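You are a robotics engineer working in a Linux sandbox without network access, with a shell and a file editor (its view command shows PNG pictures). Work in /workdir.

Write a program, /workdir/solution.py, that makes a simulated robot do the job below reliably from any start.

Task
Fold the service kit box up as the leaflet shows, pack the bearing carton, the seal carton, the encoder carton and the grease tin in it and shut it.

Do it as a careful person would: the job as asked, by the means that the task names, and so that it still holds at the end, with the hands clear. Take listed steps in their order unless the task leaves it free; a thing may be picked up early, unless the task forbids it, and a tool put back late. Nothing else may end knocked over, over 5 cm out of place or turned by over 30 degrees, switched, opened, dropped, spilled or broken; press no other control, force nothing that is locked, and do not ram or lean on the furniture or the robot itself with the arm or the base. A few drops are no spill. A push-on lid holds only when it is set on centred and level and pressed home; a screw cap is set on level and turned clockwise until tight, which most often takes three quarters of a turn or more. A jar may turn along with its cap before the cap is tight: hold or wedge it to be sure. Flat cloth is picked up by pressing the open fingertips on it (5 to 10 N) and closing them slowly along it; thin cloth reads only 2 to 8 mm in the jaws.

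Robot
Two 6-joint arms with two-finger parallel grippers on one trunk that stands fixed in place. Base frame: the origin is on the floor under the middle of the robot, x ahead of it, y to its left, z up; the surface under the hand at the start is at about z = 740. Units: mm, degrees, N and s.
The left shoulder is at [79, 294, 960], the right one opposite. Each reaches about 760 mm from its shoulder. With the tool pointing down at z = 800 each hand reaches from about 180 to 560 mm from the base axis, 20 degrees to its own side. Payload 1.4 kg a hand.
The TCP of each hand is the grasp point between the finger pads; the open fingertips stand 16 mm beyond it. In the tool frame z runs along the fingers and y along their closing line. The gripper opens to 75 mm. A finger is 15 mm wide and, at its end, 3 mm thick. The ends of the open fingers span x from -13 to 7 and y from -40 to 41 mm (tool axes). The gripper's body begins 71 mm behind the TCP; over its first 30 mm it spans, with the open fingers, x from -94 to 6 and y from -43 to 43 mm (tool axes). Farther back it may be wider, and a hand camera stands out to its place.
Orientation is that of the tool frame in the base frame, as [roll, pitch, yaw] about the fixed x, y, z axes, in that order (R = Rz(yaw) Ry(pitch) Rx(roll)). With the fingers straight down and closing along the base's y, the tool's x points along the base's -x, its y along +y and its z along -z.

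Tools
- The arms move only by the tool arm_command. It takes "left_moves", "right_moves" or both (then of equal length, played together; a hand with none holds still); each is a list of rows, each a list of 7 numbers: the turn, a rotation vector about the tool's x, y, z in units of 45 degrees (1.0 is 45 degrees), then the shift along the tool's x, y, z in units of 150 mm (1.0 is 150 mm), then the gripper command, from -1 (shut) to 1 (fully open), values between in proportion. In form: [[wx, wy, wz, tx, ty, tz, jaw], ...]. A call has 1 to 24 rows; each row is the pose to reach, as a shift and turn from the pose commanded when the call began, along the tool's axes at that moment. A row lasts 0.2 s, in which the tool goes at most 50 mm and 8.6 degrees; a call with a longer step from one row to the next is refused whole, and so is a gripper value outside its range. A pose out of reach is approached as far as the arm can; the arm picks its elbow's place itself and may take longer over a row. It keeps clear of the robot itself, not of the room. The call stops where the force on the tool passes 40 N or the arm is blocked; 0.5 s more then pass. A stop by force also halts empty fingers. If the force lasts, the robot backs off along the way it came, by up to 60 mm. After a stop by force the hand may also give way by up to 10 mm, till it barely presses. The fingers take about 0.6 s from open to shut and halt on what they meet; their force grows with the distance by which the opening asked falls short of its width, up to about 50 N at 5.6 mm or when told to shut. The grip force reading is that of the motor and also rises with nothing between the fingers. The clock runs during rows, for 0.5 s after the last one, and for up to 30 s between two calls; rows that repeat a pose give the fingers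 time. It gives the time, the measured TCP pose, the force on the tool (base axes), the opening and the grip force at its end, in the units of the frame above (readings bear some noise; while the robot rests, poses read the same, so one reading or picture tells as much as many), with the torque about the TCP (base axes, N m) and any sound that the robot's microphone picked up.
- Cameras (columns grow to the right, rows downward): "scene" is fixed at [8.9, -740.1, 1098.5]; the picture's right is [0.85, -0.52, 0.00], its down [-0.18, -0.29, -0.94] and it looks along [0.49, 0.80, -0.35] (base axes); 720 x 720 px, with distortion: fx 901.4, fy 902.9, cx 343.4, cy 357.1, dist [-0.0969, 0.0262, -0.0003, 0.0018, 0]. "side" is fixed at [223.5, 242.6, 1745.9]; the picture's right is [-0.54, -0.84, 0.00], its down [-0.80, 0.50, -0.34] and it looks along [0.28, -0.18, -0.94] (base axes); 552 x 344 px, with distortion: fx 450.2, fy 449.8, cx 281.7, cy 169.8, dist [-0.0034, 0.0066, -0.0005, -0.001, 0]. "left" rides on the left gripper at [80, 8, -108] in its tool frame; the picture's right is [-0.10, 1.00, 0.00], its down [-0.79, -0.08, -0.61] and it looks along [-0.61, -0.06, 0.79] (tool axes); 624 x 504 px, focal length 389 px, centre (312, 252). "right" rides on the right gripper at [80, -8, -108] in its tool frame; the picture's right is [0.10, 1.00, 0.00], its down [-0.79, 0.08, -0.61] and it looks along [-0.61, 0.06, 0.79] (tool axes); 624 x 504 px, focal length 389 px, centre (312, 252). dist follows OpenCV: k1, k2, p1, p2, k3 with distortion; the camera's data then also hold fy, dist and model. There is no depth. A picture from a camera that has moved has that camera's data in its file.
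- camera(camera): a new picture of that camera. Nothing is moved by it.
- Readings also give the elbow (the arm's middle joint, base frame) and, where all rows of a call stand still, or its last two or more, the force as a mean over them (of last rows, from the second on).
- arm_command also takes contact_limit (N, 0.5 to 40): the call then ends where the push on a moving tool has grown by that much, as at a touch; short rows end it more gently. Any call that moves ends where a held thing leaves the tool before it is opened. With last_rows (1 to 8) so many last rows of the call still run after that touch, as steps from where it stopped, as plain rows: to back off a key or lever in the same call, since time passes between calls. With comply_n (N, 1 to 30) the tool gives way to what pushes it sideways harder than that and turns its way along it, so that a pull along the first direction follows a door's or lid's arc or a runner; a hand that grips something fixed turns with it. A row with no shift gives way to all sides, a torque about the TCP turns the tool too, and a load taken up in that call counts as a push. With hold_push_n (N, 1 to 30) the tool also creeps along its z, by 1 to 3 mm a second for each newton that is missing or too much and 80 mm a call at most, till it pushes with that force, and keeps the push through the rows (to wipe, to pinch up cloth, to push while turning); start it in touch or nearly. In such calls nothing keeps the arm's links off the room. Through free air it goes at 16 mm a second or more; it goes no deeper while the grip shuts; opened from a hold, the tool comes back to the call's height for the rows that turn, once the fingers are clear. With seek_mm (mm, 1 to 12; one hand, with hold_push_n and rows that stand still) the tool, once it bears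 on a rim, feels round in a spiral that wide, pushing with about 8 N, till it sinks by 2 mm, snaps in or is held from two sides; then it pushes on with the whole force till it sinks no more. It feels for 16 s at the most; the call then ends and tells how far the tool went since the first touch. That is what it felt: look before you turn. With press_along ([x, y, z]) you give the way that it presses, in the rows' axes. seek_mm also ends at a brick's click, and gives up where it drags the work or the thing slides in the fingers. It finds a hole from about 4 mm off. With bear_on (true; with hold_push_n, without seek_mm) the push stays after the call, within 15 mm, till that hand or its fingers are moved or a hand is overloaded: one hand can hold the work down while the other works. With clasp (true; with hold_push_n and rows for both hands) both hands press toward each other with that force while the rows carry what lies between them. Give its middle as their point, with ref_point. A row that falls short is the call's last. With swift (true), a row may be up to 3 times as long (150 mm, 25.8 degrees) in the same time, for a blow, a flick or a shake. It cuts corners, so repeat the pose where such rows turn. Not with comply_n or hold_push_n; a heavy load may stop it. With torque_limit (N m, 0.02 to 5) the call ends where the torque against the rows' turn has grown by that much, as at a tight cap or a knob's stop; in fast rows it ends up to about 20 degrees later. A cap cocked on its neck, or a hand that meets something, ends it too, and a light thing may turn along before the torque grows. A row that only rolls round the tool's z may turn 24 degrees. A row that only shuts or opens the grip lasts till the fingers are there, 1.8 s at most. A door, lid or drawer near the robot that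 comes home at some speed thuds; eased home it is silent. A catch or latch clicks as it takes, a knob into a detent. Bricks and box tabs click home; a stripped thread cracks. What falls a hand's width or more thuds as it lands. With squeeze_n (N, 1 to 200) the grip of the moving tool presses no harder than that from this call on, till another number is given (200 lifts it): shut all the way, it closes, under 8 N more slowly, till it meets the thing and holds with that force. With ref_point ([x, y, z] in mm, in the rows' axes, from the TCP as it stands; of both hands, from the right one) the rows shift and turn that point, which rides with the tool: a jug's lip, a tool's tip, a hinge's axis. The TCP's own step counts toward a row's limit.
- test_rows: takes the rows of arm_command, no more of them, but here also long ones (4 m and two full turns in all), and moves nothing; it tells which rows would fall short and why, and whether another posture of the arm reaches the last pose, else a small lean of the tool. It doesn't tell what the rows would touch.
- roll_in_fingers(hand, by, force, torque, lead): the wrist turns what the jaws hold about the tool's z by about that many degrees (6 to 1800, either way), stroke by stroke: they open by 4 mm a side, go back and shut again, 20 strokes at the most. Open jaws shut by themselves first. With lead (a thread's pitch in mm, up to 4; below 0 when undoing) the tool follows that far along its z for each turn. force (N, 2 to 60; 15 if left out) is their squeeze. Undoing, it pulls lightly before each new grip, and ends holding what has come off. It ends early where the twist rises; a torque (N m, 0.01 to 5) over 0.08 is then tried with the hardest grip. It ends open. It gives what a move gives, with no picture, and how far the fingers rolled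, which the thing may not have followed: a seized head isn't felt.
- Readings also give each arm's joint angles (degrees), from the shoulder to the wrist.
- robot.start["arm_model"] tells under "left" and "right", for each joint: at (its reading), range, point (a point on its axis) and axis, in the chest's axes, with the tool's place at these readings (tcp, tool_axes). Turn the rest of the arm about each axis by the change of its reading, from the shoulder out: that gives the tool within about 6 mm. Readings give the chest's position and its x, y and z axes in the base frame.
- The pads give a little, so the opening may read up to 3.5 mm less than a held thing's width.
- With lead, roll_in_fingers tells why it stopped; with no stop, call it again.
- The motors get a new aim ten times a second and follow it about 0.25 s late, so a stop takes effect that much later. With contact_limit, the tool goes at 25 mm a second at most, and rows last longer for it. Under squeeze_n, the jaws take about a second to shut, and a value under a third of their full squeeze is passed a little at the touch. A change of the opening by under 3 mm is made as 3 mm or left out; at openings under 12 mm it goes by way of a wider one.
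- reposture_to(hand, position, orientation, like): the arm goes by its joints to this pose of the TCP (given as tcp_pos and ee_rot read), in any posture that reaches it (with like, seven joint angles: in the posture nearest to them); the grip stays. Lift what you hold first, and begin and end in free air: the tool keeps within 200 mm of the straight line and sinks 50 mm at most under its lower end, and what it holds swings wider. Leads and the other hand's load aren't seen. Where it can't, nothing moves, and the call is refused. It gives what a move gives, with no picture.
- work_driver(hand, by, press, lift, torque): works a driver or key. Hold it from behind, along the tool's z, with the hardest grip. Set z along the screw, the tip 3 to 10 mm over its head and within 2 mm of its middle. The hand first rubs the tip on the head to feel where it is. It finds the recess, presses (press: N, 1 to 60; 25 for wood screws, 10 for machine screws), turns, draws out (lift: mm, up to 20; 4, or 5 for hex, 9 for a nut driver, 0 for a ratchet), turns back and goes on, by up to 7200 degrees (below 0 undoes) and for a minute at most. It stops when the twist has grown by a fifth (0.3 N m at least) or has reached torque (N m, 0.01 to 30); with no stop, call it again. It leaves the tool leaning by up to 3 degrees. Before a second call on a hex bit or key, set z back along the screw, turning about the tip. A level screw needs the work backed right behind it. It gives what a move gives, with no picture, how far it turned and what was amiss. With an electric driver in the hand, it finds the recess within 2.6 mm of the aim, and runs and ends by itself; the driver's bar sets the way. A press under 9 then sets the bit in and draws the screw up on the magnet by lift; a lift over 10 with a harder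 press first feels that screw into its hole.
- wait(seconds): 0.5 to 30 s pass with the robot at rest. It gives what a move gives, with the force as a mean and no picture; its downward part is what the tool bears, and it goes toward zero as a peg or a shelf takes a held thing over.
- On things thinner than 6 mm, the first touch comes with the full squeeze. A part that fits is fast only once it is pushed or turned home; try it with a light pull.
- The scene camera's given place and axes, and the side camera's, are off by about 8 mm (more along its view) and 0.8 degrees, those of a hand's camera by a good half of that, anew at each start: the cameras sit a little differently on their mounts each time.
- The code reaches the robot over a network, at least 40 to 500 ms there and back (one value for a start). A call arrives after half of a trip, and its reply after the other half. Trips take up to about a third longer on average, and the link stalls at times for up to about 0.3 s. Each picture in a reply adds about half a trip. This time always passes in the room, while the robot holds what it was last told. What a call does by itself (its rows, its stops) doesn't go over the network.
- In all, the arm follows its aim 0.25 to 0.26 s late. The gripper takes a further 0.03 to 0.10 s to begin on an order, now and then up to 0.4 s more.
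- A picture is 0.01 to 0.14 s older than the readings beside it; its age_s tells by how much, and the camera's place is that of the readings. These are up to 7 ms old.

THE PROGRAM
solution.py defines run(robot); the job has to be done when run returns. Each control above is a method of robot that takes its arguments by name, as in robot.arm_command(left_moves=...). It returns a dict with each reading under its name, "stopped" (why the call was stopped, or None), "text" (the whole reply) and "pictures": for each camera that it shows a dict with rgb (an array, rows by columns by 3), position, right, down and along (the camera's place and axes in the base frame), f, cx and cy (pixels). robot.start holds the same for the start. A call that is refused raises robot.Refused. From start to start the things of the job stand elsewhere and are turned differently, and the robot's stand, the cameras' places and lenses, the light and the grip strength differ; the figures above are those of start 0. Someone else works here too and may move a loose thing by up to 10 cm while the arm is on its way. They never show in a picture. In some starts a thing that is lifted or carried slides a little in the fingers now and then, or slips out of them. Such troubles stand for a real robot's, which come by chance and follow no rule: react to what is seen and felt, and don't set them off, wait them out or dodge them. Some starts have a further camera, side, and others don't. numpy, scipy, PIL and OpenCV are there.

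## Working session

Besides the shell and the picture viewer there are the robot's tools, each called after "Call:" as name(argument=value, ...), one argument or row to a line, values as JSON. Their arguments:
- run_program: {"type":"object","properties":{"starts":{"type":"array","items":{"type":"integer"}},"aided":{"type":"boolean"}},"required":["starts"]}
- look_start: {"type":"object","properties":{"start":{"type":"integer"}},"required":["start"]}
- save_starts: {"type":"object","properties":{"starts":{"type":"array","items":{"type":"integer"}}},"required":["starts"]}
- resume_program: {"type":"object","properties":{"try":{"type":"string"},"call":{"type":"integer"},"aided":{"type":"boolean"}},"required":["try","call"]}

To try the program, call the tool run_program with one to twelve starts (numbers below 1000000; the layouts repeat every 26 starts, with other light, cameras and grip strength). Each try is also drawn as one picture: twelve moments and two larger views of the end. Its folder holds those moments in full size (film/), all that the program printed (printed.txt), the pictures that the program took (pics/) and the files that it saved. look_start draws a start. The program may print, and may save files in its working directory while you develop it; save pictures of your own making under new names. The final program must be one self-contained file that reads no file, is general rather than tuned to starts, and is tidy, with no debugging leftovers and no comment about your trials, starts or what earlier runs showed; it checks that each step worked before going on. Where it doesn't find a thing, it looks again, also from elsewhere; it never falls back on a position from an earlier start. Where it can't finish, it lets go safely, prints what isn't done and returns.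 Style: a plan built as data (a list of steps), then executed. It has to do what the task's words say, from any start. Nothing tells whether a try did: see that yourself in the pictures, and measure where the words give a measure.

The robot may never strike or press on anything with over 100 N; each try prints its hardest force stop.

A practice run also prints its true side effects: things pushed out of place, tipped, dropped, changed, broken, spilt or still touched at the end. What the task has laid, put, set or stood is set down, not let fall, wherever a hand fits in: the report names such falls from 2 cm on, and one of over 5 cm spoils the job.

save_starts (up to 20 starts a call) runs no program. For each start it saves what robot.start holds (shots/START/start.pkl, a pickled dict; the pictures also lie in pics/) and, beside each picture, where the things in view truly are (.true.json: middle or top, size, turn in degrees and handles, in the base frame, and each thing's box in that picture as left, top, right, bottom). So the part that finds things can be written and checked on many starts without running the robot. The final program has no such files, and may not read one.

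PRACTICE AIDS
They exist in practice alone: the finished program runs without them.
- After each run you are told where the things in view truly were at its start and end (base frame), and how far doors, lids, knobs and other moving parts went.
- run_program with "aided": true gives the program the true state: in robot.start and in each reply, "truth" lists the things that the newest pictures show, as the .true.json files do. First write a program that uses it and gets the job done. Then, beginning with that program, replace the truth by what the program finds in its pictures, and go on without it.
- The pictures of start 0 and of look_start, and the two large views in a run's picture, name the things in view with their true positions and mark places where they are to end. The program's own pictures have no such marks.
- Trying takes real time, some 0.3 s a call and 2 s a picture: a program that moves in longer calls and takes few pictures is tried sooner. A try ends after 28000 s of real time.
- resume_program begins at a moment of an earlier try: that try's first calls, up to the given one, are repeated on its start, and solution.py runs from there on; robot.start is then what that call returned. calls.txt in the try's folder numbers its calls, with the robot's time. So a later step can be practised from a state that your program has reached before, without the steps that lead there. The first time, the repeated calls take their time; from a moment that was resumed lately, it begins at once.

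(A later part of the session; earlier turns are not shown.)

```bash
cd /workdir; cat dev/p7b_twist.py dev/p7c_hem.py dev/p7f_slide.py
```

```text
# ----------------------------------------------------------------- the ears

def twist_goal(box, name, grip, angle, jaw):
    """The fingers come down along the crease and lie on both faces of the ear."""
    camera, lean = grip
    crease = Crease(box, name, 119 * np.sign(PANELS[name].outline[0, 0]))
    down, ray = -np.sign(crease.axis[2]) * crease.axis, crease.ray(angle)
    axes = np.column_stack([camera * ray, camera * np.cross(down, ray), down]) @ rot(EY, -lean)
    return Goal(crease.point + 40 * ray, axes, jaw, vec(0, 0, TIP))


def twist_ways(job, box, name):
    side, ways = PANELS[name].parent, []
    for ahead, tilt, camera, lean in product((0, 25), (0, 8, 16), (1, -1), (-30, -15, 0, 15, 30)):
        begin, held = box.angles[name] + ahead, box.folded({side: box.angles[side] + tilt})
        goals = [twist_goal(held, name, (camera, lean), angle, jaw)
                 for angle, jaw in ((begin, 45 + ahead), (max(begin, 45), 3), (90, 26), (115, 3), (overfold(92), 3))]
        goals += [goals[0].shifted(65 * EZ), goals[2].shifted(65 * EZ)]
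        ways += [Way(hand, goals, ahead / 60 + tilt / 30 + abs(lean) / 60, (name, (camera, lean), tilt, ahead)) for hand in HANDS]
    spots = [(u, -np.sign(PANELS[name].pivot[1]) * v) for u in (-45, 0, 45) for v in (30, 110, 160)]
    afar = lambda worker, helper: np.linalg.norm(helper.goals[0].point - worker.goals[2].point) / 300
    return best_pair(job.plan(ways, box, [name])[:20], job.plan(pin_ways(box, spots, 14), box), afar)


def turn_in(job, worker, helper, rest):
    """Pinch an ear and twist it in, while the other hand holds the box down."""
    hand, (name, grip, tilt, ahead), end = worker.hand, worker.detail, overfold(rest)
    side = PANELS[name].parent
    job.note("twist", hand, worker.detail, "%.1f %.1f" % (worker.cost, helper.cost), helper.detail)
    job.make_room(helper)
    down = pin(job, helper)
    job.travel(hand, worker.goals[-2])
    job.look(hand)
    for _ in range(3):
        box = job.box
        if box.angles[name] > rest - 5:
            break
        ahead *= box.angles[name] < 45
        begin, held = box.angles[name] + ahead, box.folded({side: box.angles[side] + tilt})
        at = lambda angle, jaw: twist_goal(held, name, grip, angle, jaw)
        loose = lambda angle, jaw: replace(at(angle, jaw), point=twist_goal(box, name, grip, angle, jaw).point)
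        astride = loose(begin, 45 + ahead)
        shift = job.aim(hand, astride.shifted(34 * EZ))
        job.move(hand, astride.shifted(shift), step=15)
        job.move(hand, astride.shifted(shift, jaw=0), hold=3, squeeze_n=30)
        job.note("  pinched", job.arms[hand].width)
        job.move(hand, *[at(angle, 0) for angle in np.linspace(begin, end, int(end - begin) // 8 + 1)], turn=8.4, hold=12)
        job.note("  twisted", job.arms[hand].width, job.arms[hand].load.round(), job.spy.angles())
        job.move(hand, *[at(angle, 0) for angle in np.linspace(end, rest + 18, 7)], turn=8.4)
        job.move(hand, at(rest + 18, 26), at(rest + 18, 26), loose(rest, 26), loose(rest, 26).shifted(65 * EZ))
        job.look(hand, {name: (-10, 115), side: (box.angles[side] - 6, 95)})
        end += min(0.8 * (rest - job.box.angles[name]) / SPRING_BACK, 8)
    unpin(job, helper.hand, down)


# ----------------------------------------------------- the rolled front wall
# Its state is the front wall's angle and the curl: the sum of the two creases of its top.
# The first of these is the softer one and bends first.

def curled(box, wall, curl):
    top = min(0.83 * curl, 88)
    return box.folded({"front": wall, "top": top, "inner": curl - top})


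def hem_start(box, crease):
    """The outer finger's pad takes the inner wall's edge off the table."""
    def goal(curl):
        point = curled(box, curl / 12, curl).on("inner", crease.stance[0], -192.2, -1.5)
        force = 1.4 * crease_moment("top", 0.83 * curl) / 58 * crease.ray(curl + 90) - 7 * crease.ray(curl) + 2 * EZ * (curl > 0)
        return Goal(point, crease.axes(curl * 0.3 - 6), OPEN, crease.outer_tip(OPEN), force)

    return [goal(0).slack().shifted(7 * crease.out)] + [goal(curl) for curl in np.linspace(0, 66, 7)]


def hem_curl(box, crease):
    """The inner finger curls the top, which brings the front wall off the table."""
    wall0, curl0 = box.angles["front"], box.angles["top"] + box.angles["inner"]
    shapes = [(6, 40, 3), (12, 58, 4), (20, 75, 4), (32, 86, 5), (50, 90, 6)]
    path = []
    for wall, curl, push in [(wall0, curl0, 0)] + [s for s in shapes if s[0] + s[1] > wall0 + curl0 + 10 or s is shapes[-1]]:
        shape = curled(box, wall, curl)
        if wall + curl < 90:
            point = shape.on("inner", crease.stance[0], -192.2, -1.5)
            point[2] = max(point[2] - 15, TABLE + 6)
        else:
            point = shape.on("inner", crease.stance[0], -ROLL_V - 33, -1.5)
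        roll = -np.interp(wall + curl, (25, 110), (1, 12))
        path.append(Goal(point, crease.axes(roll), OPEN, crease.inner_tip(OPEN + 3), -push * crease.out))
    return [path[0].shifted(12 * crease.out)] + path


def floor_pins(job, box, across):
    spots = list(product(np.add(across, (-20, 0, 20)).ravel(), (15, 30, 45)))
    return job.plan(pin_ways(box, spots, 23, 17 * box.axes[:, 1]), box)


def behind(worker, helper):
    return (helper.detail[1] / 45) ** 2 + ((helper.detail[0] - worker.detail.stance[0]) / 40) ** 2


def curl_ways(job, box):
    ways = []
    for (crease, cost), hand in product(stances(box, "front", (-15, 0, 15), (-20, -8, 8, 20, 32)), HANDS):
        start = hem_start(box, crease)
        ways.append(Way(hand, [start[0].shifted(60 * EZ), start[0], start[-1], hem_curl(box, crease)[-1]], cost, crease))
    return best_pair(job.plan(ways, box, family("front"))[:30], floor_pins(job, box, 0), behind)


def curl_front(job, worker, helper):
    """Get the front wall off the table."""
    hand = worker.hand
    job.note("curl", hand, worker.detail.stance, "%.1f %.1f" % (worker.cost, helper.cost), helper.detail)
    job.make_room(helper)
    down = pin(job, helper)
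    job.travel(hand, worker.goals[0])
    job.look(hand)
    for _ in range(6):
        box = job.box
        crease = Crease(box, "front", *worker.detail.stance)
        if box.angles["front"] > 16:
            break
        if box.on("inner", 0, -192.2)[2] < TABLE + 15:
            beside, *path = hem_start(box, crease)
            shift = job.aim(hand, beside.shifted(6 * EZ)) * (1, 1, 0)
            job.move(hand, beside.shifted(shift, force=-4 * EZ), path[0].shifted(shift, force=-4 * EZ - 3 * crease.out), step=8)
            braced(job, hand, [replace(path[0], force=path[0].force - 4 * EZ)] + path, shift, down, step=25)
            away = [path[-1].slack().shifted(15 * crease.out), worker.goals[0].shifted(10 * crease.out)]
        else:
            beside, *path = hem_curl(box, crease)
            job.move(hand, beside.shifted(50 * EZ))
            braced(job, hand, path, job.aim(hand, beside), down, step=20, hold=3)
            away = [path[-1].slack().shifted(85 * crease.out + 10 * EZ)]
        job.note("", hand, crease)
        job.follow({hand: away, helper.hand: [down]}, step=45)
        job.look(hand, {"front": (0, 50), "top": (0, 60)})
    unpin(job, helper.hand, down)


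def braced(job, hand, path, shift, down, **options):
    """One hand works while the other one holds against it. Returns how far the first falls short."""
    job.follow({hand: [g.shifted(shift) for g in path], other(hand): [bracing(down, g.force) for g in path]}, **options)
    return path[-1].point - job.arms[hand].at(path[-1].offset)


HEM_BACKING, HEM_LEVER, LATCH_LEAN = 30.0, 26.0, -30.0


def hem_raise(crease):
    """The outer finger slides under the front wall and stands it up."""
    def goal(point, force, wall=0):
        return Goal(point, crease.axes(-60 - wall / 10), OPEN, crease.outer_tip(OPEN), force)

    path = [goal(crease.point + far * crease.out + high * EZ, np.zeros(3)) for far, high in ((85, 8), (60, 6), (42, 8))]
    for wall in (28, 42, 56, 68, 78, 85, 88):
        normal = crease.ray(wall + 90)
        lever = np.interp(wall, (28, 78), (36, HEM_BACKING))
        path.append(goal(crease.point + lever * crease.ray(wall) - 1.5 * normal, 0.14 * (wall - 28) * normal, wall))
    return path


def hem_close(box, crease):
    """The outer fingertip stays where it backs the front wall. The hand rolls about it
    and the jaws close, so that the inner one takes the inner wall round."""
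    outer, path = crease.point + HEM_BACKING * EZ + 2.5 * crease.out, []
    for curl in (36, 55, 75, 95, 115, 135, 155, 172):
        inner = curled(box, 88, curl).on("inner", crease.stance[0], -ROLL_V - HEM_LEVER, -1.5)
        span = inner - outer
        press = max(crease_moment("top", 0.8 * curl - 28) / 33, crease_moment("inner", curl - 88) / HEM_LEVER) * crease.ray(178 + curl)
        backing = (270 - np.cross(inner - crease.point, press) @ crease.axis) / HEM_BACKING
        width, roll = np.linalg.norm(span), min(-math.degrees(math.atan2(span[2], -span @ crease.out)), 0)
        path.append(Goal(outer, crease.axes(roll), width - 2, crease.outer_tip(width), press - backing * crease.out, np.cross(span, press) / 1000))
    return path


def hem_latch(box, crease, jaw, press=0.0):
    """The hand leans over till its body bears on the wall's top."""
    leaning = Crease(box, "front", crease.stance[0], crease.camera, LATCH_LEAN)
    tips, heel = vec(-5, 0, TIP), vec(-94, 0, -71)
    lever = leaning.axes(0) @ (heel - tips)
    return Goal(crease.point + (WALL + 3 - lever[2]) * EZ - 3.5 * crease.out, leaning.axes(0), jaw, tips,
                -press * EZ, np.cross(lever, -press * EZ) / 1000)


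def roll_ways(job, box):
    ways = []
    for camera, lean, hand in product((1, -1), (-20, -8, 8, 20, 32), HANDS):
        crease = Crease(box, "front", -40 * camera, camera, lean)
        up, close = hem_raise(crease), hem_close(box, crease)
        goals = [up[0].shifted(25 * EZ + 30 * crease.out), up[0], up[-1], close[3], close[-1], hem_latch(box, crease, 10, 30),
                 wall_grip(box.folded({"front": 90}), "front", crease.stance, 40).shifted(60 * EZ)]
        ways.append(Way(hand, goals, abs(lean) / 60, crease))
    return best_pair(job.plan(ways, box, HELD_PANELS), floor_pins(job, box, [[-30], [30]]), behind)


def roll_front(job, worker, helper):
    """Stand the front wall up, roll its inner wall in over the ears, and press the tabs home."""
    hand = worker.hand
    job.note("roll", hand, worker.detail.stance, "%.1f %.1f" % (worker.cost, helper.cost), helper.detail)
    job.make_room(helper)
    down = pin(job, helper)
    job.travel(hand, worker.goals[0])
    job.look(hand)
    box = job.box
    crease = Crease(box, "front", *worker.detail.stance)
    path = hem_raise(crease)
    shift = job.aim(hand, path[0])
    for goal in path[2:]:
        shift = shift + 0.6 * braced(job, hand, [goal], shift, down, step=20)
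        job.note("", hand, crease)
    job.ck()
    for goal in hem_close(box, crease):
        shift = shift + 0.5 * braced(job, hand, [goal], shift, down, step=15, hold=1, squeeze_n=45) * (1, 1, 0)
        job.look("side")
        job.note("w%.0f" % goal.jaw, hand, crease)
    job.ck()
    job.follow({hand: [goal.slack(jaw=14).shifted(shift), hem_latch(box, crease, 14).shifted(shift + 6 * EZ)], helper.hand: [down]})
    job.note("leant", hand, crease)
    job.move(hand, hem_latch(box, crease, 0).shifted(shift + 6 * EZ), hold=5, squeeze_n=9)
    job.body.sounds.clear()
    for press in (10, 20, 26, 30, 34):
        job.move(hand, hem_latch(box, crease, 0, press).shifted(shift * (1, 1, 0)), hold=2)
        job.look("side")
        job.note("p%d" % press, hand, crease)
        if job.body.sounds.count("click") > 1:
            break
    free = hem_latch(box, crease, 40).shifted(shift)
    job.move(hand, replace(free, jaw=0), free, free, worker.goals[-1])
    unpin(job, helper.hand, down)
    job.look(hand)


# --------------------------------------------------------- sliding the box

def wall_grip(box, name, stance, jaw):
    """Fingers on both faces of a standing wall."""
    crease, angle = Crease(box, name, *stance), min(box.angles[name], 90)
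    return Goal(crease.point + 24 * crease.ray(angle), crease.axes(angle - 90), jaw, vec(0, 0, TIP))


def slide(job, goal):
    """Take the box by a side wall and slide it over the table."""
    box, ways = job.box, []
    for name, hand in product([n for n in ("side+", "side-") if box.angles[n] > 60], HANDS):
        for crease, cost in stances(box, name, (-35, 0, 35)):
            here, there = (wall_grip(b, name, crease.stance, 36) for b in (box, goal))
            ways.append(Way(hand, [here.shifted(60 * EZ), here], cost, (name, crease.stance)))
            ways.append(Way(hand, [there.shifted(60 * EZ), there], cost, (name, crease.stance)))
    ends = {(w.hand, w.detail): w.cost for w in job.plan(ways[1::2], goal, ("side+", "side-"))}
    way = min(job.plan(ways[::2], box, ("side+", "side-")), key=lambda w: w.cost + ends.get((w.hand, w.detail), 100))
    hand, arm = way.hand, job.arms[way.hand]
    job.note("slide", hand, way.detail, "%.1f" % way.cost)
    job.make_room(way)
    job.travel(hand, way.goals[0])
    job.look(hand)
    here, there = (wall_grip(b, *way.detail, 36) for b in (job.box, goal))
    shift = job.aim(hand, here.shifted(40 * EZ))
    job.move(hand, here.shifted(shift), step=20)
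    job.move(hand, here.shifted(shift, jaw=0), hold=3, squeeze_n=35)
    there = there.shifted(arm.at() - here.point, jaw=0)
    job.move(hand, there, step=15, turn=3)
    there = there.shifted(job.aim(hand, there, 2.5), jaw=36)
    job.move(hand, there, there, there.shifted(60 * EZ))
    job.look(hand)
```

```bash
cd /workdir; cat dev/p7d_lid.py dev/p7e_pack.py dev/x3.py dev/dbg.py dev/fake.py tmp/d.py tmp/map.py; cat tmp/body.txt; cat dev/tr.sh
```

```text
# ------------------------------------------------------------------ the lid

HELD_PANELS = ("front", "top", "inner", "side+", "side-", "front ear+", "front ear-")


def hold_ways(box):
    """Ways to hold the box by a wall, at its front."""
    ways = []
    for name, places in (("front", (-40, 0, 40)), ("side+", (-48,)), ("side-", (-48,))):
        for (crease, cost), hand in product(stances(box, name, places), HANDS):
            grip = wall_grip(box, name, crease.stance, 40)
            ways.append(Way(hand, [grip.shifted(60 * EZ), grip], cost, (name, crease.stance)))
    return ways


def hold(job, way):
    job.make_room(way)
    job.travel(way.hand, way.goals[0])
    job.look(way.hand)
    grip = wall_grip(job.box, *way.detail, 40)
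    grip = grip.shifted(job.aim(way.hand, grip.shifted(40 * EZ)))
    job.move(way.hand, grip, step=20)
    job.move(way.hand, replace(grip, jaw=0), hold=3, squeeze_n=35)
    job.move(way.hand, replace(grip, jaw=0, force=-12 * EZ))
    return grip


def let_go(job, hand, grip):
    job.move(hand, replace(grip, jaw=0), grip, grip, grip.shifted(60 * EZ))


def flap_path(box, stance, end):
    shapes = [box.folded({"back": back, "lid": min(back / 2, 10), "flap": box.angles["flap"] - min(back / 4, 5)})
              for back in np.linspace(box.angles["back"], end, 8)]
    return [wall_grip(shape, "flap", stance, 0) for shape in shapes]


def lift_lid(job, helper):
    """Take the lid off the table by its flap."""
    box, ways = job.box, []
    for (crease, cost), hand, end in product(stances(box, "flap", (-25, 0, 25)), HANDS, (55, 48, 42)):
        goals = flap_path(box, crease.stance, end)
        start, free = replace(goals[0], jaw=36), replace(goals[2], jaw=36)
        goals = [start.shifted(-55 * start.axes[:, 2]), start, goals[-1], free.shifted(-55 * free.axes[:, 2])]
        ways.append(Way(hand, goals, cost + (55 - end) / 6, (crease.stance, end)))
    worker, _ = best_pair(job.plan(ways, family("back"))[:60], [helper])
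    hand, (stance, end) = worker.hand, worker.detail
    job.note("lift lid", hand, worker.detail, "%.1f" % worker.cost)
    job.travel(hand, worker.goals[0])
    job.look(hand)
    goals = flap_path(job.box, stance, end)
    start = replace(goals[0], jaw=36)
    shift = job.aim(hand, start.shifted(-35 * start.axes[:, 2]))
    job.move(hand, start.shifted(shift), step=20)
    job.move(hand, goals[0].shifted(shift), hold=3, squeeze_n=20)
    job.move(hand, *goals)
    job.aim(hand, goals[-1], 3)
    job.look(hand)
    free = replace(goals[2], jaw=36)
    job.move(hand, *goals[:1:-1], free, free, free.shifted(-55 * free.axes[:, 2]))
    job.look("side")


# The lid's way: the back wall's angle and the lid's, how far along the lid the leading fingertip is,
# the hand's roll, its opening and its push. At the end the other finger stands behind the back wall.
LID_WAY = np.array([(8, 0, 125, -70, 0, 0), (20, 2, 124, -70, 0, 0.5), (32, 6, 120, -70, 0, 1), (50, 9, 100, -66, 0, 1.5),
                    (75, 10, 78, -58, 0, 2), (91, 14, 62, -48, 0, 2.5), (90, 30, 60, -42, OPEN, 2.5), (90, 45, 60, -38, OPEN, 3),
                    (90, 68, 60, -38, OPEN, 3.5), (90, 90, 60, -34, OPEN, 6)])
FLEX = 0.4  # mm that a fingertip yields to each newton without the readings showing it


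def lid_goal(box, stance, slope):
    """The leading fingertip on the lid's outer face, when the lid has turned this far in all."""
    back, lid, along, roll, jaw, push = (np.interp(slope, LID_WAY[:, :2].sum(1), column) for column in LID_WAY.T)
    crease, shape = Crease(box, "back", *stance), box.folded({"back": back, "lid": lid})
    off = np.interp(slope, (8, 22, 38, 140, 150), (17, 11, 4, 3.5, 1.5))
    tip = vec(0, crease.camera * jaw / 2, TIP)
    return Goal(shape.on("lid", stance[0], LID_V + along, FLEX * push - off), crease.axes(roll), jaw, tip, push * crease.ray(slope + 90))


def lid_slope(box):
    return box.angles["back"] + box.angles["lid"]


def push_ways(box, end):
    ways = []
    for (crease, cost), hand in product(stances(box, "back", (-30, 0, 30), (-40, -25, -10, 10, 25, 40)), HANDS):
        goals = [lid_goal(box, crease.stance, slope) for slope in np.linspace(lid_slope(box), end, 5)]
        behind = goals[0].slack().shifted(85 * crease.out)
        ways.append(Way(hand, [behind] + goals, abs(crease.lean) / 60 + abs(crease.stance[0]) / 60, crease.stance))
    return ways


def push_lid(job, way, begin, end):
    hand, box, shift = way.hand, job.box, getattr(job, 'shift', np.zeros(3))
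    for slope in [s for s in (30, 50, 70, 88, 104, 120, 135, 144, 150, 155) if begin + 3 < s <= end]:
        goal = lid_goal(box, way.detail, slope)
        job.move(hand, goal.shifted(shift), step=20)
        miss = goal.point - job.arms[hand].at(goal.offset)
        shift = shift + 0.6 * miss
        job.shift = shift = shift * min(1, 25 / np.linalg.norm(shift))
        job.look("side" if slope < 150 else other(hand)); job.note("  slope %.0f" % slope, miss.round(), shift.round(), job.arms[hand].load.round())


def raise_back(job):
    box = job.box
    pushers = job.plan(push_ways(box.folded({"back": 15}), 104), family("back"))
    _, helper = best_pair(pushers, job.plan(hold_ways(box), HELD_PANELS, box.folded({"back": 90, "lid": 18})))
    job.note("hold", helper.hand, helper.detail, "%.1f" % helper.cost)
    grip = hold(job, helper)
    lift_lid(job, helper)
    way, _ = best_pair(job.plan(push_ways(job.box, 104), family("back")), [helper])
    job.note("push", way.hand, way.detail, "%.1f" % way.cost)
    job.travel(way.hand, way.goals[0])
    job.move(way.hand, way.goals[1].shifted(job.aim(way.hand, way.goals[0], 2) - 3 * EZ))
    push_lid(job, way, lid_slope(job.box), 104)
    job.move(way.hand, *[lid_goal(job.box, way.detail, slope).slack() for slope in (85, 70, 55, 40)])
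    job.move(way.hand, job.arms[way.hand].goal.shifted(70 * job.box.axes[:, 1]))
    let_go(job, helper.hand, grip)


FRONT_LEAN, TUCK_SLOPE = 54.0, 155.0


def from_front(box, v, height, push=0.0):
    """The open hand leans so far that its fingers' sloping edges stand upright."""
    return Goal(box.at(0, v, height), tool_axes(box.yaw - 90, FRONT_LEAN), OPEN, vec(-1, 0, TIP), push * box.axes[:, 1])


def shut(job):
    box, ahead = job.box, -job.box.axes[:, 1]
    stop = from_front(box, -HALF_V - CARD / 2, 36)
    stops = [Way(hand, [stop.shifted(35 * ahead), stop, from_front(box, -64, 68)]) for hand in HANDS]
    way, helper = best_pair(job.plan(push_ways(box, TUCK_SLOPE), family("back")), job.plan(stops, family("back")))
    job.note("shut", way.hand, way.detail, "%.1f %.1f" % (way.cost, helper.cost))
    job.travel(helper.hand, helper.goals[0])
    job.look(helper.hand)
    stop = replace(stop, point=job.box.at(0, -HALF_V - CARD / 2, 36))
    job.move(helper.hand, stop.shifted(job.aim(helper.hand, stop.shifted(10 * ahead)) - ahead), step=8)
    job.travel(way.hand, way.goals[0])
    job.look(helper.hand)
    job.move(way.hand, way.goals[1].shifted(-6 * EZ))
    push_lid(job, way, lid_slope(job.box), 135)
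    job.ck()
    tuck(job, way, helper)


def on_flap(box, slope, flap, push):
    """The fingertips on the flap's outer face, near its edge."""
    _, v, height = (box.folded({"back": 90, "lid": slope - 90, "flap": flap}).on("flap", 0, FLAP_V + 35, -CARD / 2) - box.at(0, 0)) @ box.axes
    return from_front(box, v, max(height, 60), push)


def tuck(job, way, helper):
    box, ahead, front, rear = job.box, -job.box.axes[:, 1], helper.hand, way.hand
    rel = lambda h: ((job.arms[h].at(job.arms[h].goal.offset) - box.at(0, 0)) @ box.axes).round().tolist()
    def report(tag):
        job.look("side"); job.note("   ", tag, rel(front), rel(rear), job.arms[front].load.round(), job.arms[rear].load.round())
    beside = on_flap(box, TUCK_SLOPE, box.angles["flap"], 0).shifted(20 * ahead)
    job.move(front, job.arms[front].goal.shifted(30 * ahead), beside.shifted(15 * ahead))
    push_lid(job, way, 135, TUCK_SLOPE)
    shift = job.aim(front, beside)
    job.ck()
    for slope, flap, push in ((TUCK_SLOPE, 76, 1), (TUCK_SLOPE, 90, 2), (156, 104, 3), (160, 103, 3), (164, 101, 3), (168, 98, 3), (171, 96, 2)):
        on_lid, goal = lid_goal(box, way.detail, slope), on_flap(box, slope, flap, push)
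        on_lid = replace(on_lid, force=on_lid.force + 0.5 * push * ahead)
        job.follow({front: [goal.shifted(shift)], rear: [on_lid.shifted(job.shift)]}, step=10)
        report("arc %s" % ((goal.point - box.at(0, 0)) @ box.axes).round())
        shift = shift + 0.5 * (goal.point - job.arms[front].at(goal.offset))
        job.shift = job.shift + 0.5 * (on_lid.point - job.arms[rear].at(on_lid.offset))
    free = goal.slack().shifted(shift)
    job.follow({front: [free, free.shifted(40 * ahead + 10 * EZ)], rear: [lid_goal(box, way.detail, slope).shifted(job.shift)]}, step=12)
    report("free")
    home = lid_goal(box, way.detail, 180).shifted(job.shift)
    job.move(rear, home, step=12, hold=3)
    report("home")
    job.move(rear, home.slack(), home.slack().shifted(70 * EZ - 30 * ahead))
    report("off")


# ------------------------------------------------------------------ packing

CELLS = {'encoder carton': (-39, 33), 'grease tin': (40, 36), 'seal carton': (40, -29), 'bearing carton': (-40, -33)}


def grasp(block, turn, lean, jaw):
    """The jaws across a thing, their lowest corner just over what it stands on."""
    foot = block.centre - (block.half[2] - 4) * EZ
    return Goal(foot, tool_axes(heading(block.axes[:, 0]) + turn, lean), jaw, tip_point(lean))


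def pack(job, name, cell):
    box, thing, round_ = job.box, job.things[name], "tin" in name
    picks, places = [], []
    for turn, lean, hand in product(range(0, 360, 30 if round_ else 90), (-20, 0, 15, 30, 42), HANDS):
        width = 2 * thing.half[int(round_ or turn % 180 == 0)]
        if width < 55:
            down = grasp(thing, turn, lean, OPEN)
            picks.append(Way(hand, [down.shifted(85 * EZ), down], abs(lean - 5) / 60, (turn, lean, width)))
    for facing, lean, hand in product(range(0, 360, 90), (-20, 0, 15, 30, 42), HANDS):
        down = Goal(box.at(*cell, 4), tool_axes(box.yaw + facing, lean), 60, tip_point(lean))
        places.append(Way(hand, [down.shifted(85 * EZ), down], 0.5 * ("encoder" in name and facing % 180 > 0), (facing, lean)))
    pairs = [(a, b) for a in job.plan(picks, [name]) for b in job.plan(places, [name]) if a.hand == b.hand and a.detail[1] == b.detail[1]]
    pick, place = min(pairs, key=lambda pair: pair[0].cost + pair[1].cost)
    hand, arm, (turn, lean, width) = pick.hand, job.arms[pick.hand], pick.detail
    job.note("pack", name, hand, pick.detail, place.detail, "%.1f %.1f" % (pick.cost, place.cost))
    job.make_room(place)
    job.travel(hand, pick.goals[0])
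    job.look(hand)
    down = grasp(job.things[name], turn, lean, OPEN)
    down = down.shifted(job.aim(hand, down.shifted(24 * EZ)))
    job.move(hand, down, step=15)
    job.move(hand, replace(down, jaw=0), hold=3, squeeze_n=25)
    job.note("  gripped", arm.width, width, arm.at(down.offset).round(), arm.load.round(1))
    job.held[hand] = name
    job.move(hand, down.shifted(85 * EZ, jaw=0), carrying=True)
    job.travel(hand, replace(place.goals[0], jaw=0))
    job.look(hand)
    down = replace(place.goals[1], point=job.box.at(*cell, 4), jaw=0)
    down = down.shifted(job.aim(hand, down.shifted(60 * EZ)))
    job.move(hand, down.shifted(10 * EZ), replace(down, force=-5 * EZ), step=15, carrying=True)
    job.note("  set", arm.width, (arm.at(down.offset) - job.box.at(*cell, 4)).round(), arm.load.round(1))
    job.held[hand] = None
    job.move(hand, replace(down, jaw=width + 12), hold=2)
    job.move(hand, down.shifted(85 * EZ, jaw=width + 12))
    job.look(hand)
    job.note("  at", ((job.things[name].centre - job.box.at(0, 0)) @ job.box.axes).round())


TRUE={'side-':'left side','side+':'right side','front ear-':'left front ear','front ear+':'right front ear','back ear-':'left back ear','back ear+':'right back ear','front':'front wall','top':'wall top','inner':'inner wall','back':'back wall','lid':'lid','wing-':'left lid wing','wing+':'right lid wing','flap':'lid flap'}
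import time
def defl(a): return '%.0fmm %.0f°'%(np.linalg.norm(a.commanded[0]-a.read_tcp),np.linalg.norm(turn_of(a.commanded[1].T@a.read_axes)))
class Aided(Job):
    def __init__(s,spy):
        if not {'left','right'}<=set(spy.start.get('pictures') or {}): spy.start=pickle.load(open('/workdir/shots/17/start.pkl','rb'))
        super().__init__(spy); s.spy=spy; s.t0=time.time()
        x,cov=pickle.load(open('/workdir/tmp/belief_17.pkl','rb'))
        for h,a in s.arms.items(): a.error=x[BLOCK[h]][:12].copy(); a.settle()
        s.sync()
    def sync(s):
        T=s.spy.T
        if '' not in T: return
        t=T['']; s.belief.x[54:57]=[t['centre'][0]-.3,t['centre'][1]+.2,t['yaw']]
        for n in TRUE: s.belief.x[FOLD[n]]=T.get(TRUE[n],{'now':0})['now']
        for n,t in T.items():
            if 'carton' in n or 'tin' in n: s.things[n]=Block(vec(*t['centre']),rot(EZ,t['yaw']),vec(*t['size'])/2)
    def look(s,*cams):
        for c in [c for c in cams if isinstance(c,str)]:
            p=s.body.picture(c); pickle.dump((c,p,dict(s.spy.T),{h:(a.q,a.width) for h,a in s.arms.items()}),open(f'snap_{s.spy.n}.pkl','wb'))
        s.sync(); s.spy.say('look',s.spy.angles(),'t=%.0f/%.0f'%(s.body.reply['time'],time.time()-s.t0))
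    def note(s,tag,*a):
        if len(a)==2 and isinstance(a[1],Crease):
            h,c=a; m=s.arms[h]; o=s.arms[other(h)]; R=m.pose()[1]; f=lambda off:'(%.0f,%.0f)'%((m.at(off)-c.point)@c.out,(m.at(off)-c.point)@c.up)
            s.spy.say('  ',tag,'out',f(c.outer_tip(m.width)),'in',f(c.inner_tip(m.width)),'ph%.0f'%math.degrees(math.atan2(R[:,2]@c.out,-R[:,2]@c.up)),'w%.0f S%.0f'%(m.width,m.grip),m.load.round().astype(int).tolist(),defl(m),'|',o.load.round().astype(int).tolist(),s.spy.angles().split(' box')[0],s.spy.T['']['centre'],s.spy.T['']['yaw'])
        else: s.spy.say(tag,*a)
    def ck(s): checkpoint(s.spy,s.body)
    def back(s,run,n): restore(s.spy,s.body,run,n); s.sync()


# ---- development aids
import pickle, os, glob
class Spy:
    """Wraps the robot: counts calls, keeps the truth, logs."""
    def __init__(s, robot):
        s.r=robot; s.start=robot.start; s.Refused=robot.Refused; s.n=0; s.T={}; s.log=[]; s.take(robot.start); s.f=open('trace.txt','w')
    def take(s, r):
        new={t['name'].replace('service kit box','').strip():t for t in r.get('truth') or []}
        s.T.update(new)
        if '' in s.T:
            b=s.T['']; R=rot(EZ,b['yaw']); loc=lambda p:(np.array(p)-b['centre'])@R
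            for child,parent,k,sg,h in (('lid','back wall',1,1,81.6),('wall top','front wall',1,-1,81.6)):
                if child in new and parent not in new:
                    p=loc(new[child]['pivot']); s.T[parent]={'now':math.degrees(math.atan2(p[2],sg*p[k]-h))}
    def __getattr__(s, name):
        def call(**kw):
            r=getattr(s.r,name)(**kw); s.n+=1; s.take(r)
            s.log.append((s.n,name,{k:v for k,v in r.items() if k!='pictures'},{c:{k:v for k,v in p.items() if k!='rgb'} for c,p in (r.get('pictures') or {}).items()}))
            for x in r['text'].split('\n'):
                if 'reach' in x or 'heard' in x or 'leant' in x or x.startswith('stopped'): s.say('   !',x[:150])
            return r
        return call
    def say(s,*a):
        print(s.n,*a,file=s.f); s.f.flush()
    def ang(s,*names): return '/'.join('%.0f'%s.T[x]['now'] if x in s.T else '?' for x in names)
    def box(s):
        t=s.T['']; return vec(t['centre'][0],t['centre'][1],743),t['yaw']
    def angles(s):
        t=s.T['']; return ' '.join(f"{''.join(w[0] for w in k.split())}={v['now']:.0f}" for k,v in s.T.items() if 'now' in v and abs(v['now'])>1.5)+f" box {t['centre']} {t['yaw']} {t['tilt']}"
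    def dump(s): pickle.dump(s.log,open('log.pkl','wb'))
def checkpoint(spy,b,extra=None):
    pickle.dump(({h:a.__dict__ for h,a in b.arms.items()} and {h:{k:(v.__dict__ if isinstance(v,Goal) else v) for k,v in a.__dict__.items()} for h,a in b.arms.items()},spy.T,extra),open(f'ck_{spy.n}.pkl','wb')); spy.say('CHECKPOINT',spy.n)
def restore(spy,b,run,n):
    A,T,extra=pickle.load(open(glob.glob(f'/workdir/runs/{run}_*')[0]+f'/ck_{n}.pkl','rb')); spy.T=T; spy.n=n
    for h,d in A.items():
        b.arms[h].__dict__.update(d); b.arms[h].goal=Goal(**d['goal'])
    return extra
"""A kinematic stand-in for the robot, to check planning without a try."""
import sys,os,time,pickle,json,numpy as np
sys.path.insert(0,'/workdir'); sys.path.insert(0,'/workdir/dev'); os.chdir('/workdir/tmp')
import solution as S, util
from scipy.spatial.transform import Rotation as Ro
class Fake:
    Refused=ValueError
    def __init__(s,i,run=None,n=None):
        s.start=util.load(i); s.start['truth']=list(util.truth(i).values()); s.r={k:v for k,v in s.start.items() if k not in('pictures','truth')}; s.r.update(text='',stopped=None)
        if run:
            import glob; A=pickle.load(open(glob.glob(f'/workdir/runs/{run}_*')[0]+f'/ck_{n}.pkl','rb'))[0]
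            for h in A: s.r[h+'_tcp_pos']=A[h]['commanded'][0]; s.r[h+'_ee_rot']=Ro.from_matrix(A[h]['commanded'][1]).as_euler('xyz',degrees=True)
    def arm_command(s,left_moves=None,right_moves=None,**k):
        for h,m in (('left',left_moves),('right',right_moves)):
            if m:
                R=Ro.from_euler('xyz',s.r[h+'_ee_rot'],degrees=True).as_matrix(); x=np.array(m[-1])
                s.r[h+'_tcp_pos']=s.r[h+'_tcp_pos']+R@x[3:6]*150; s.r[h+'_ee_rot']=Ro.from_matrix(R@S.turned_by(x[:3]*45)).as_euler('xyz',degrees=True); s.r[h+'_grip_width']=(x[6]+1)*37.5
                n=len(m)
        s.r['time']+=.2*n+.5; return dict(s.r)
    def camera(s,camera): return dict(s.r,pictures={camera:s.start['pictures'][camera]})
    def wait(s,seconds): return dict(s.r)
def pin(job,way):
    down=way.goals[0]; job.travel(way.hand,way.goals[-1]); job.move(way.hand,down.slack()); return down
S.pin=pin
t=time.time(); S.run(Fake(int(sys.argv[1]),*sys.argv[2:4])); print(''.join(l[:170].rstrip()+'\n' for l in open('trace.txt') if l.split()[1] not in('look',) and '  ' not in l[:8]),'%.0f s'%(time.time()-t))
import sys; sys.path.insert(0,'/workdir'); sys.path.insert(0,'/workdir/dev')
import os; os.chdir('/workdir/tmp')
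from solution import *
import util
np.set_printoptions(precision=1,suppress=True,linewidth=170)
class F:
    Refused=ValueError
    def __init__(s,i): s.start=util.load(i); s.start['truth']=list(util.truth(i).values())
def mkjob(i=17): return Aided(Spy(F(i)))
def why(job,ways,blocks,n=4):
    out=[]
    for w in ways:
        g=Goal.stack(w.goals); a=job.arms[w.hand]; told=a.joints_for(g); true=inverse(w.hand,g.tcp,g.axes); sl=a.joints_for(g.slack())
        room=np.minimum(joint_room(told),joint_room(sl)); P=balls(w.hand,true,g.jaw); T=balls(w.hand,told,g.jaw)
        give=np.linalg.norm(forward(w.hand,told)[0]-forward(w.hand,sl)[0],axis=-1)
        su=self_unease(T); ru=room_unease(P,blocks)
        j=np.minimum(told-JOINT_LOW,JOINT_HIGH-told).argmin(-1)
        out.append((unease(room.min()-1,5.)+su.max()+ru.max()+unease(MOST_GIVE-give.max(),10.),w,room,j,su,ru,give))
    for c,w,room,j,su,ru,give in sorted(out,key=lambda o:o[0])[:n]:
        print('  %.1f'%c,w.hand,getattr(w.detail,'stance',w.detail),'room',room.round(),'j',j+1,'give',give.round(),'self',su,'env',ru)
def verbose(job):
    def plan(ways,box,without=()):
        if len(ways)<500: why(job,ways,job.blocks(without,box))
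        return Job.plan(job,ways,box,without)
    job.plan=plan
from d import *
import time
from multiprocessing import Pool
job=mkjob(17); job.things={}
for a in job.arms.values(): a.error=np.zeros(12)
up={'side+':80,'side-':80}; ears={f'{e} ear{m}':90 for e in('front','back') for m in '+-'}; hem={**up,**ears,'side+':90,'side-':90,'front':90,'top':80,'inner':100}
S={'lift+':(lift_ways,{'side-':80},('side+',)),'lift-':(lift_ways,{},('side-',)),'fold+':(fold_ways,{},('side+',)),'fold-':(fold_ways,{},('side-',)),
 'fe+':(twist_ways,up,('front ear+',)),'fe-':(twist_ways,up,('front ear-',)),'be+':(twist_ways,up,('back ear+',)),'be-':(twist_ways,up,('back ear-',)),
 'curl':(curl_ways,{**up,**ears},()),'roll':(roll_ways,{**up,**ears,'front':30,'top':36},()),
 'pw+':(pinch_ways,hem,('wing+',)),'pw-':(pinch_ways,hem,('wing-',)),'fw+':(fold_ways,hem,('wing+',)),'fw-':(fold_ways,hem,('wing-',)),'pf':(pinch_ways,hem,('flap',)),'ff':(fold_ways,hem,('flap',))}
def one(a):
    k,x,y,yaw=a; f,ang,args=S[k]
    try: return sum(w.cost for w in f(job,Box(vec(x,y),yaw).folded(ang),*args))
    except Trouble: return 99
if __name__=='__main__':
  XS=(350,390,430,470); YS=(100,0,-100); YAW=(-30,0,30)
  with Pool(2) as p:
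    for k in sys.argv[1:]:
        r=np.array(p.map(one,[(k,x,y,w) for x in XS for w in YAW for y in YS])).reshape(len(XS),-1)
        print(k,' yaw',YAW,'y',YS)
        for x,row in zip(XS,r): print('  ',x,' | '.join(' '.join('%4.1f'%c if c<50 else '   -' for c in part) for part in row.reshape(len(YAW),-1)),flush=True)
for n in ('side+','side-'):
    lift_edge(job,*lift_ways(job,job.box,n))
    fold_over(job,*fold_ways(job,job.box,n),88)
    if n=='side+': slide(job,replace(job.box,centre=vec(415,-77),yaw=0))
    job.ck()
slide(job,replace(job.box,centre=vec(392,-77),yaw=0))
for n in ('front ear+','front ear-','back ear+','back ear-'):
    turn_in(job,*twist_ways(job,job.box,n),91)
job.ck()
curl_front(job,*curl_ways(job,job.box))
job.ck()
roll_front(job,*roll_ways(job,job.box))
job.rest('left'); job.rest('right'); job.look('scene')
job.ck()
cd /workdir; date +%T; cat $(ls -d runs/* | tail -1)/trace.txt | sed -E "s/ (${1:-xx})=[-0-9]+//g; s/\.0//g" | cut -c1-200
```

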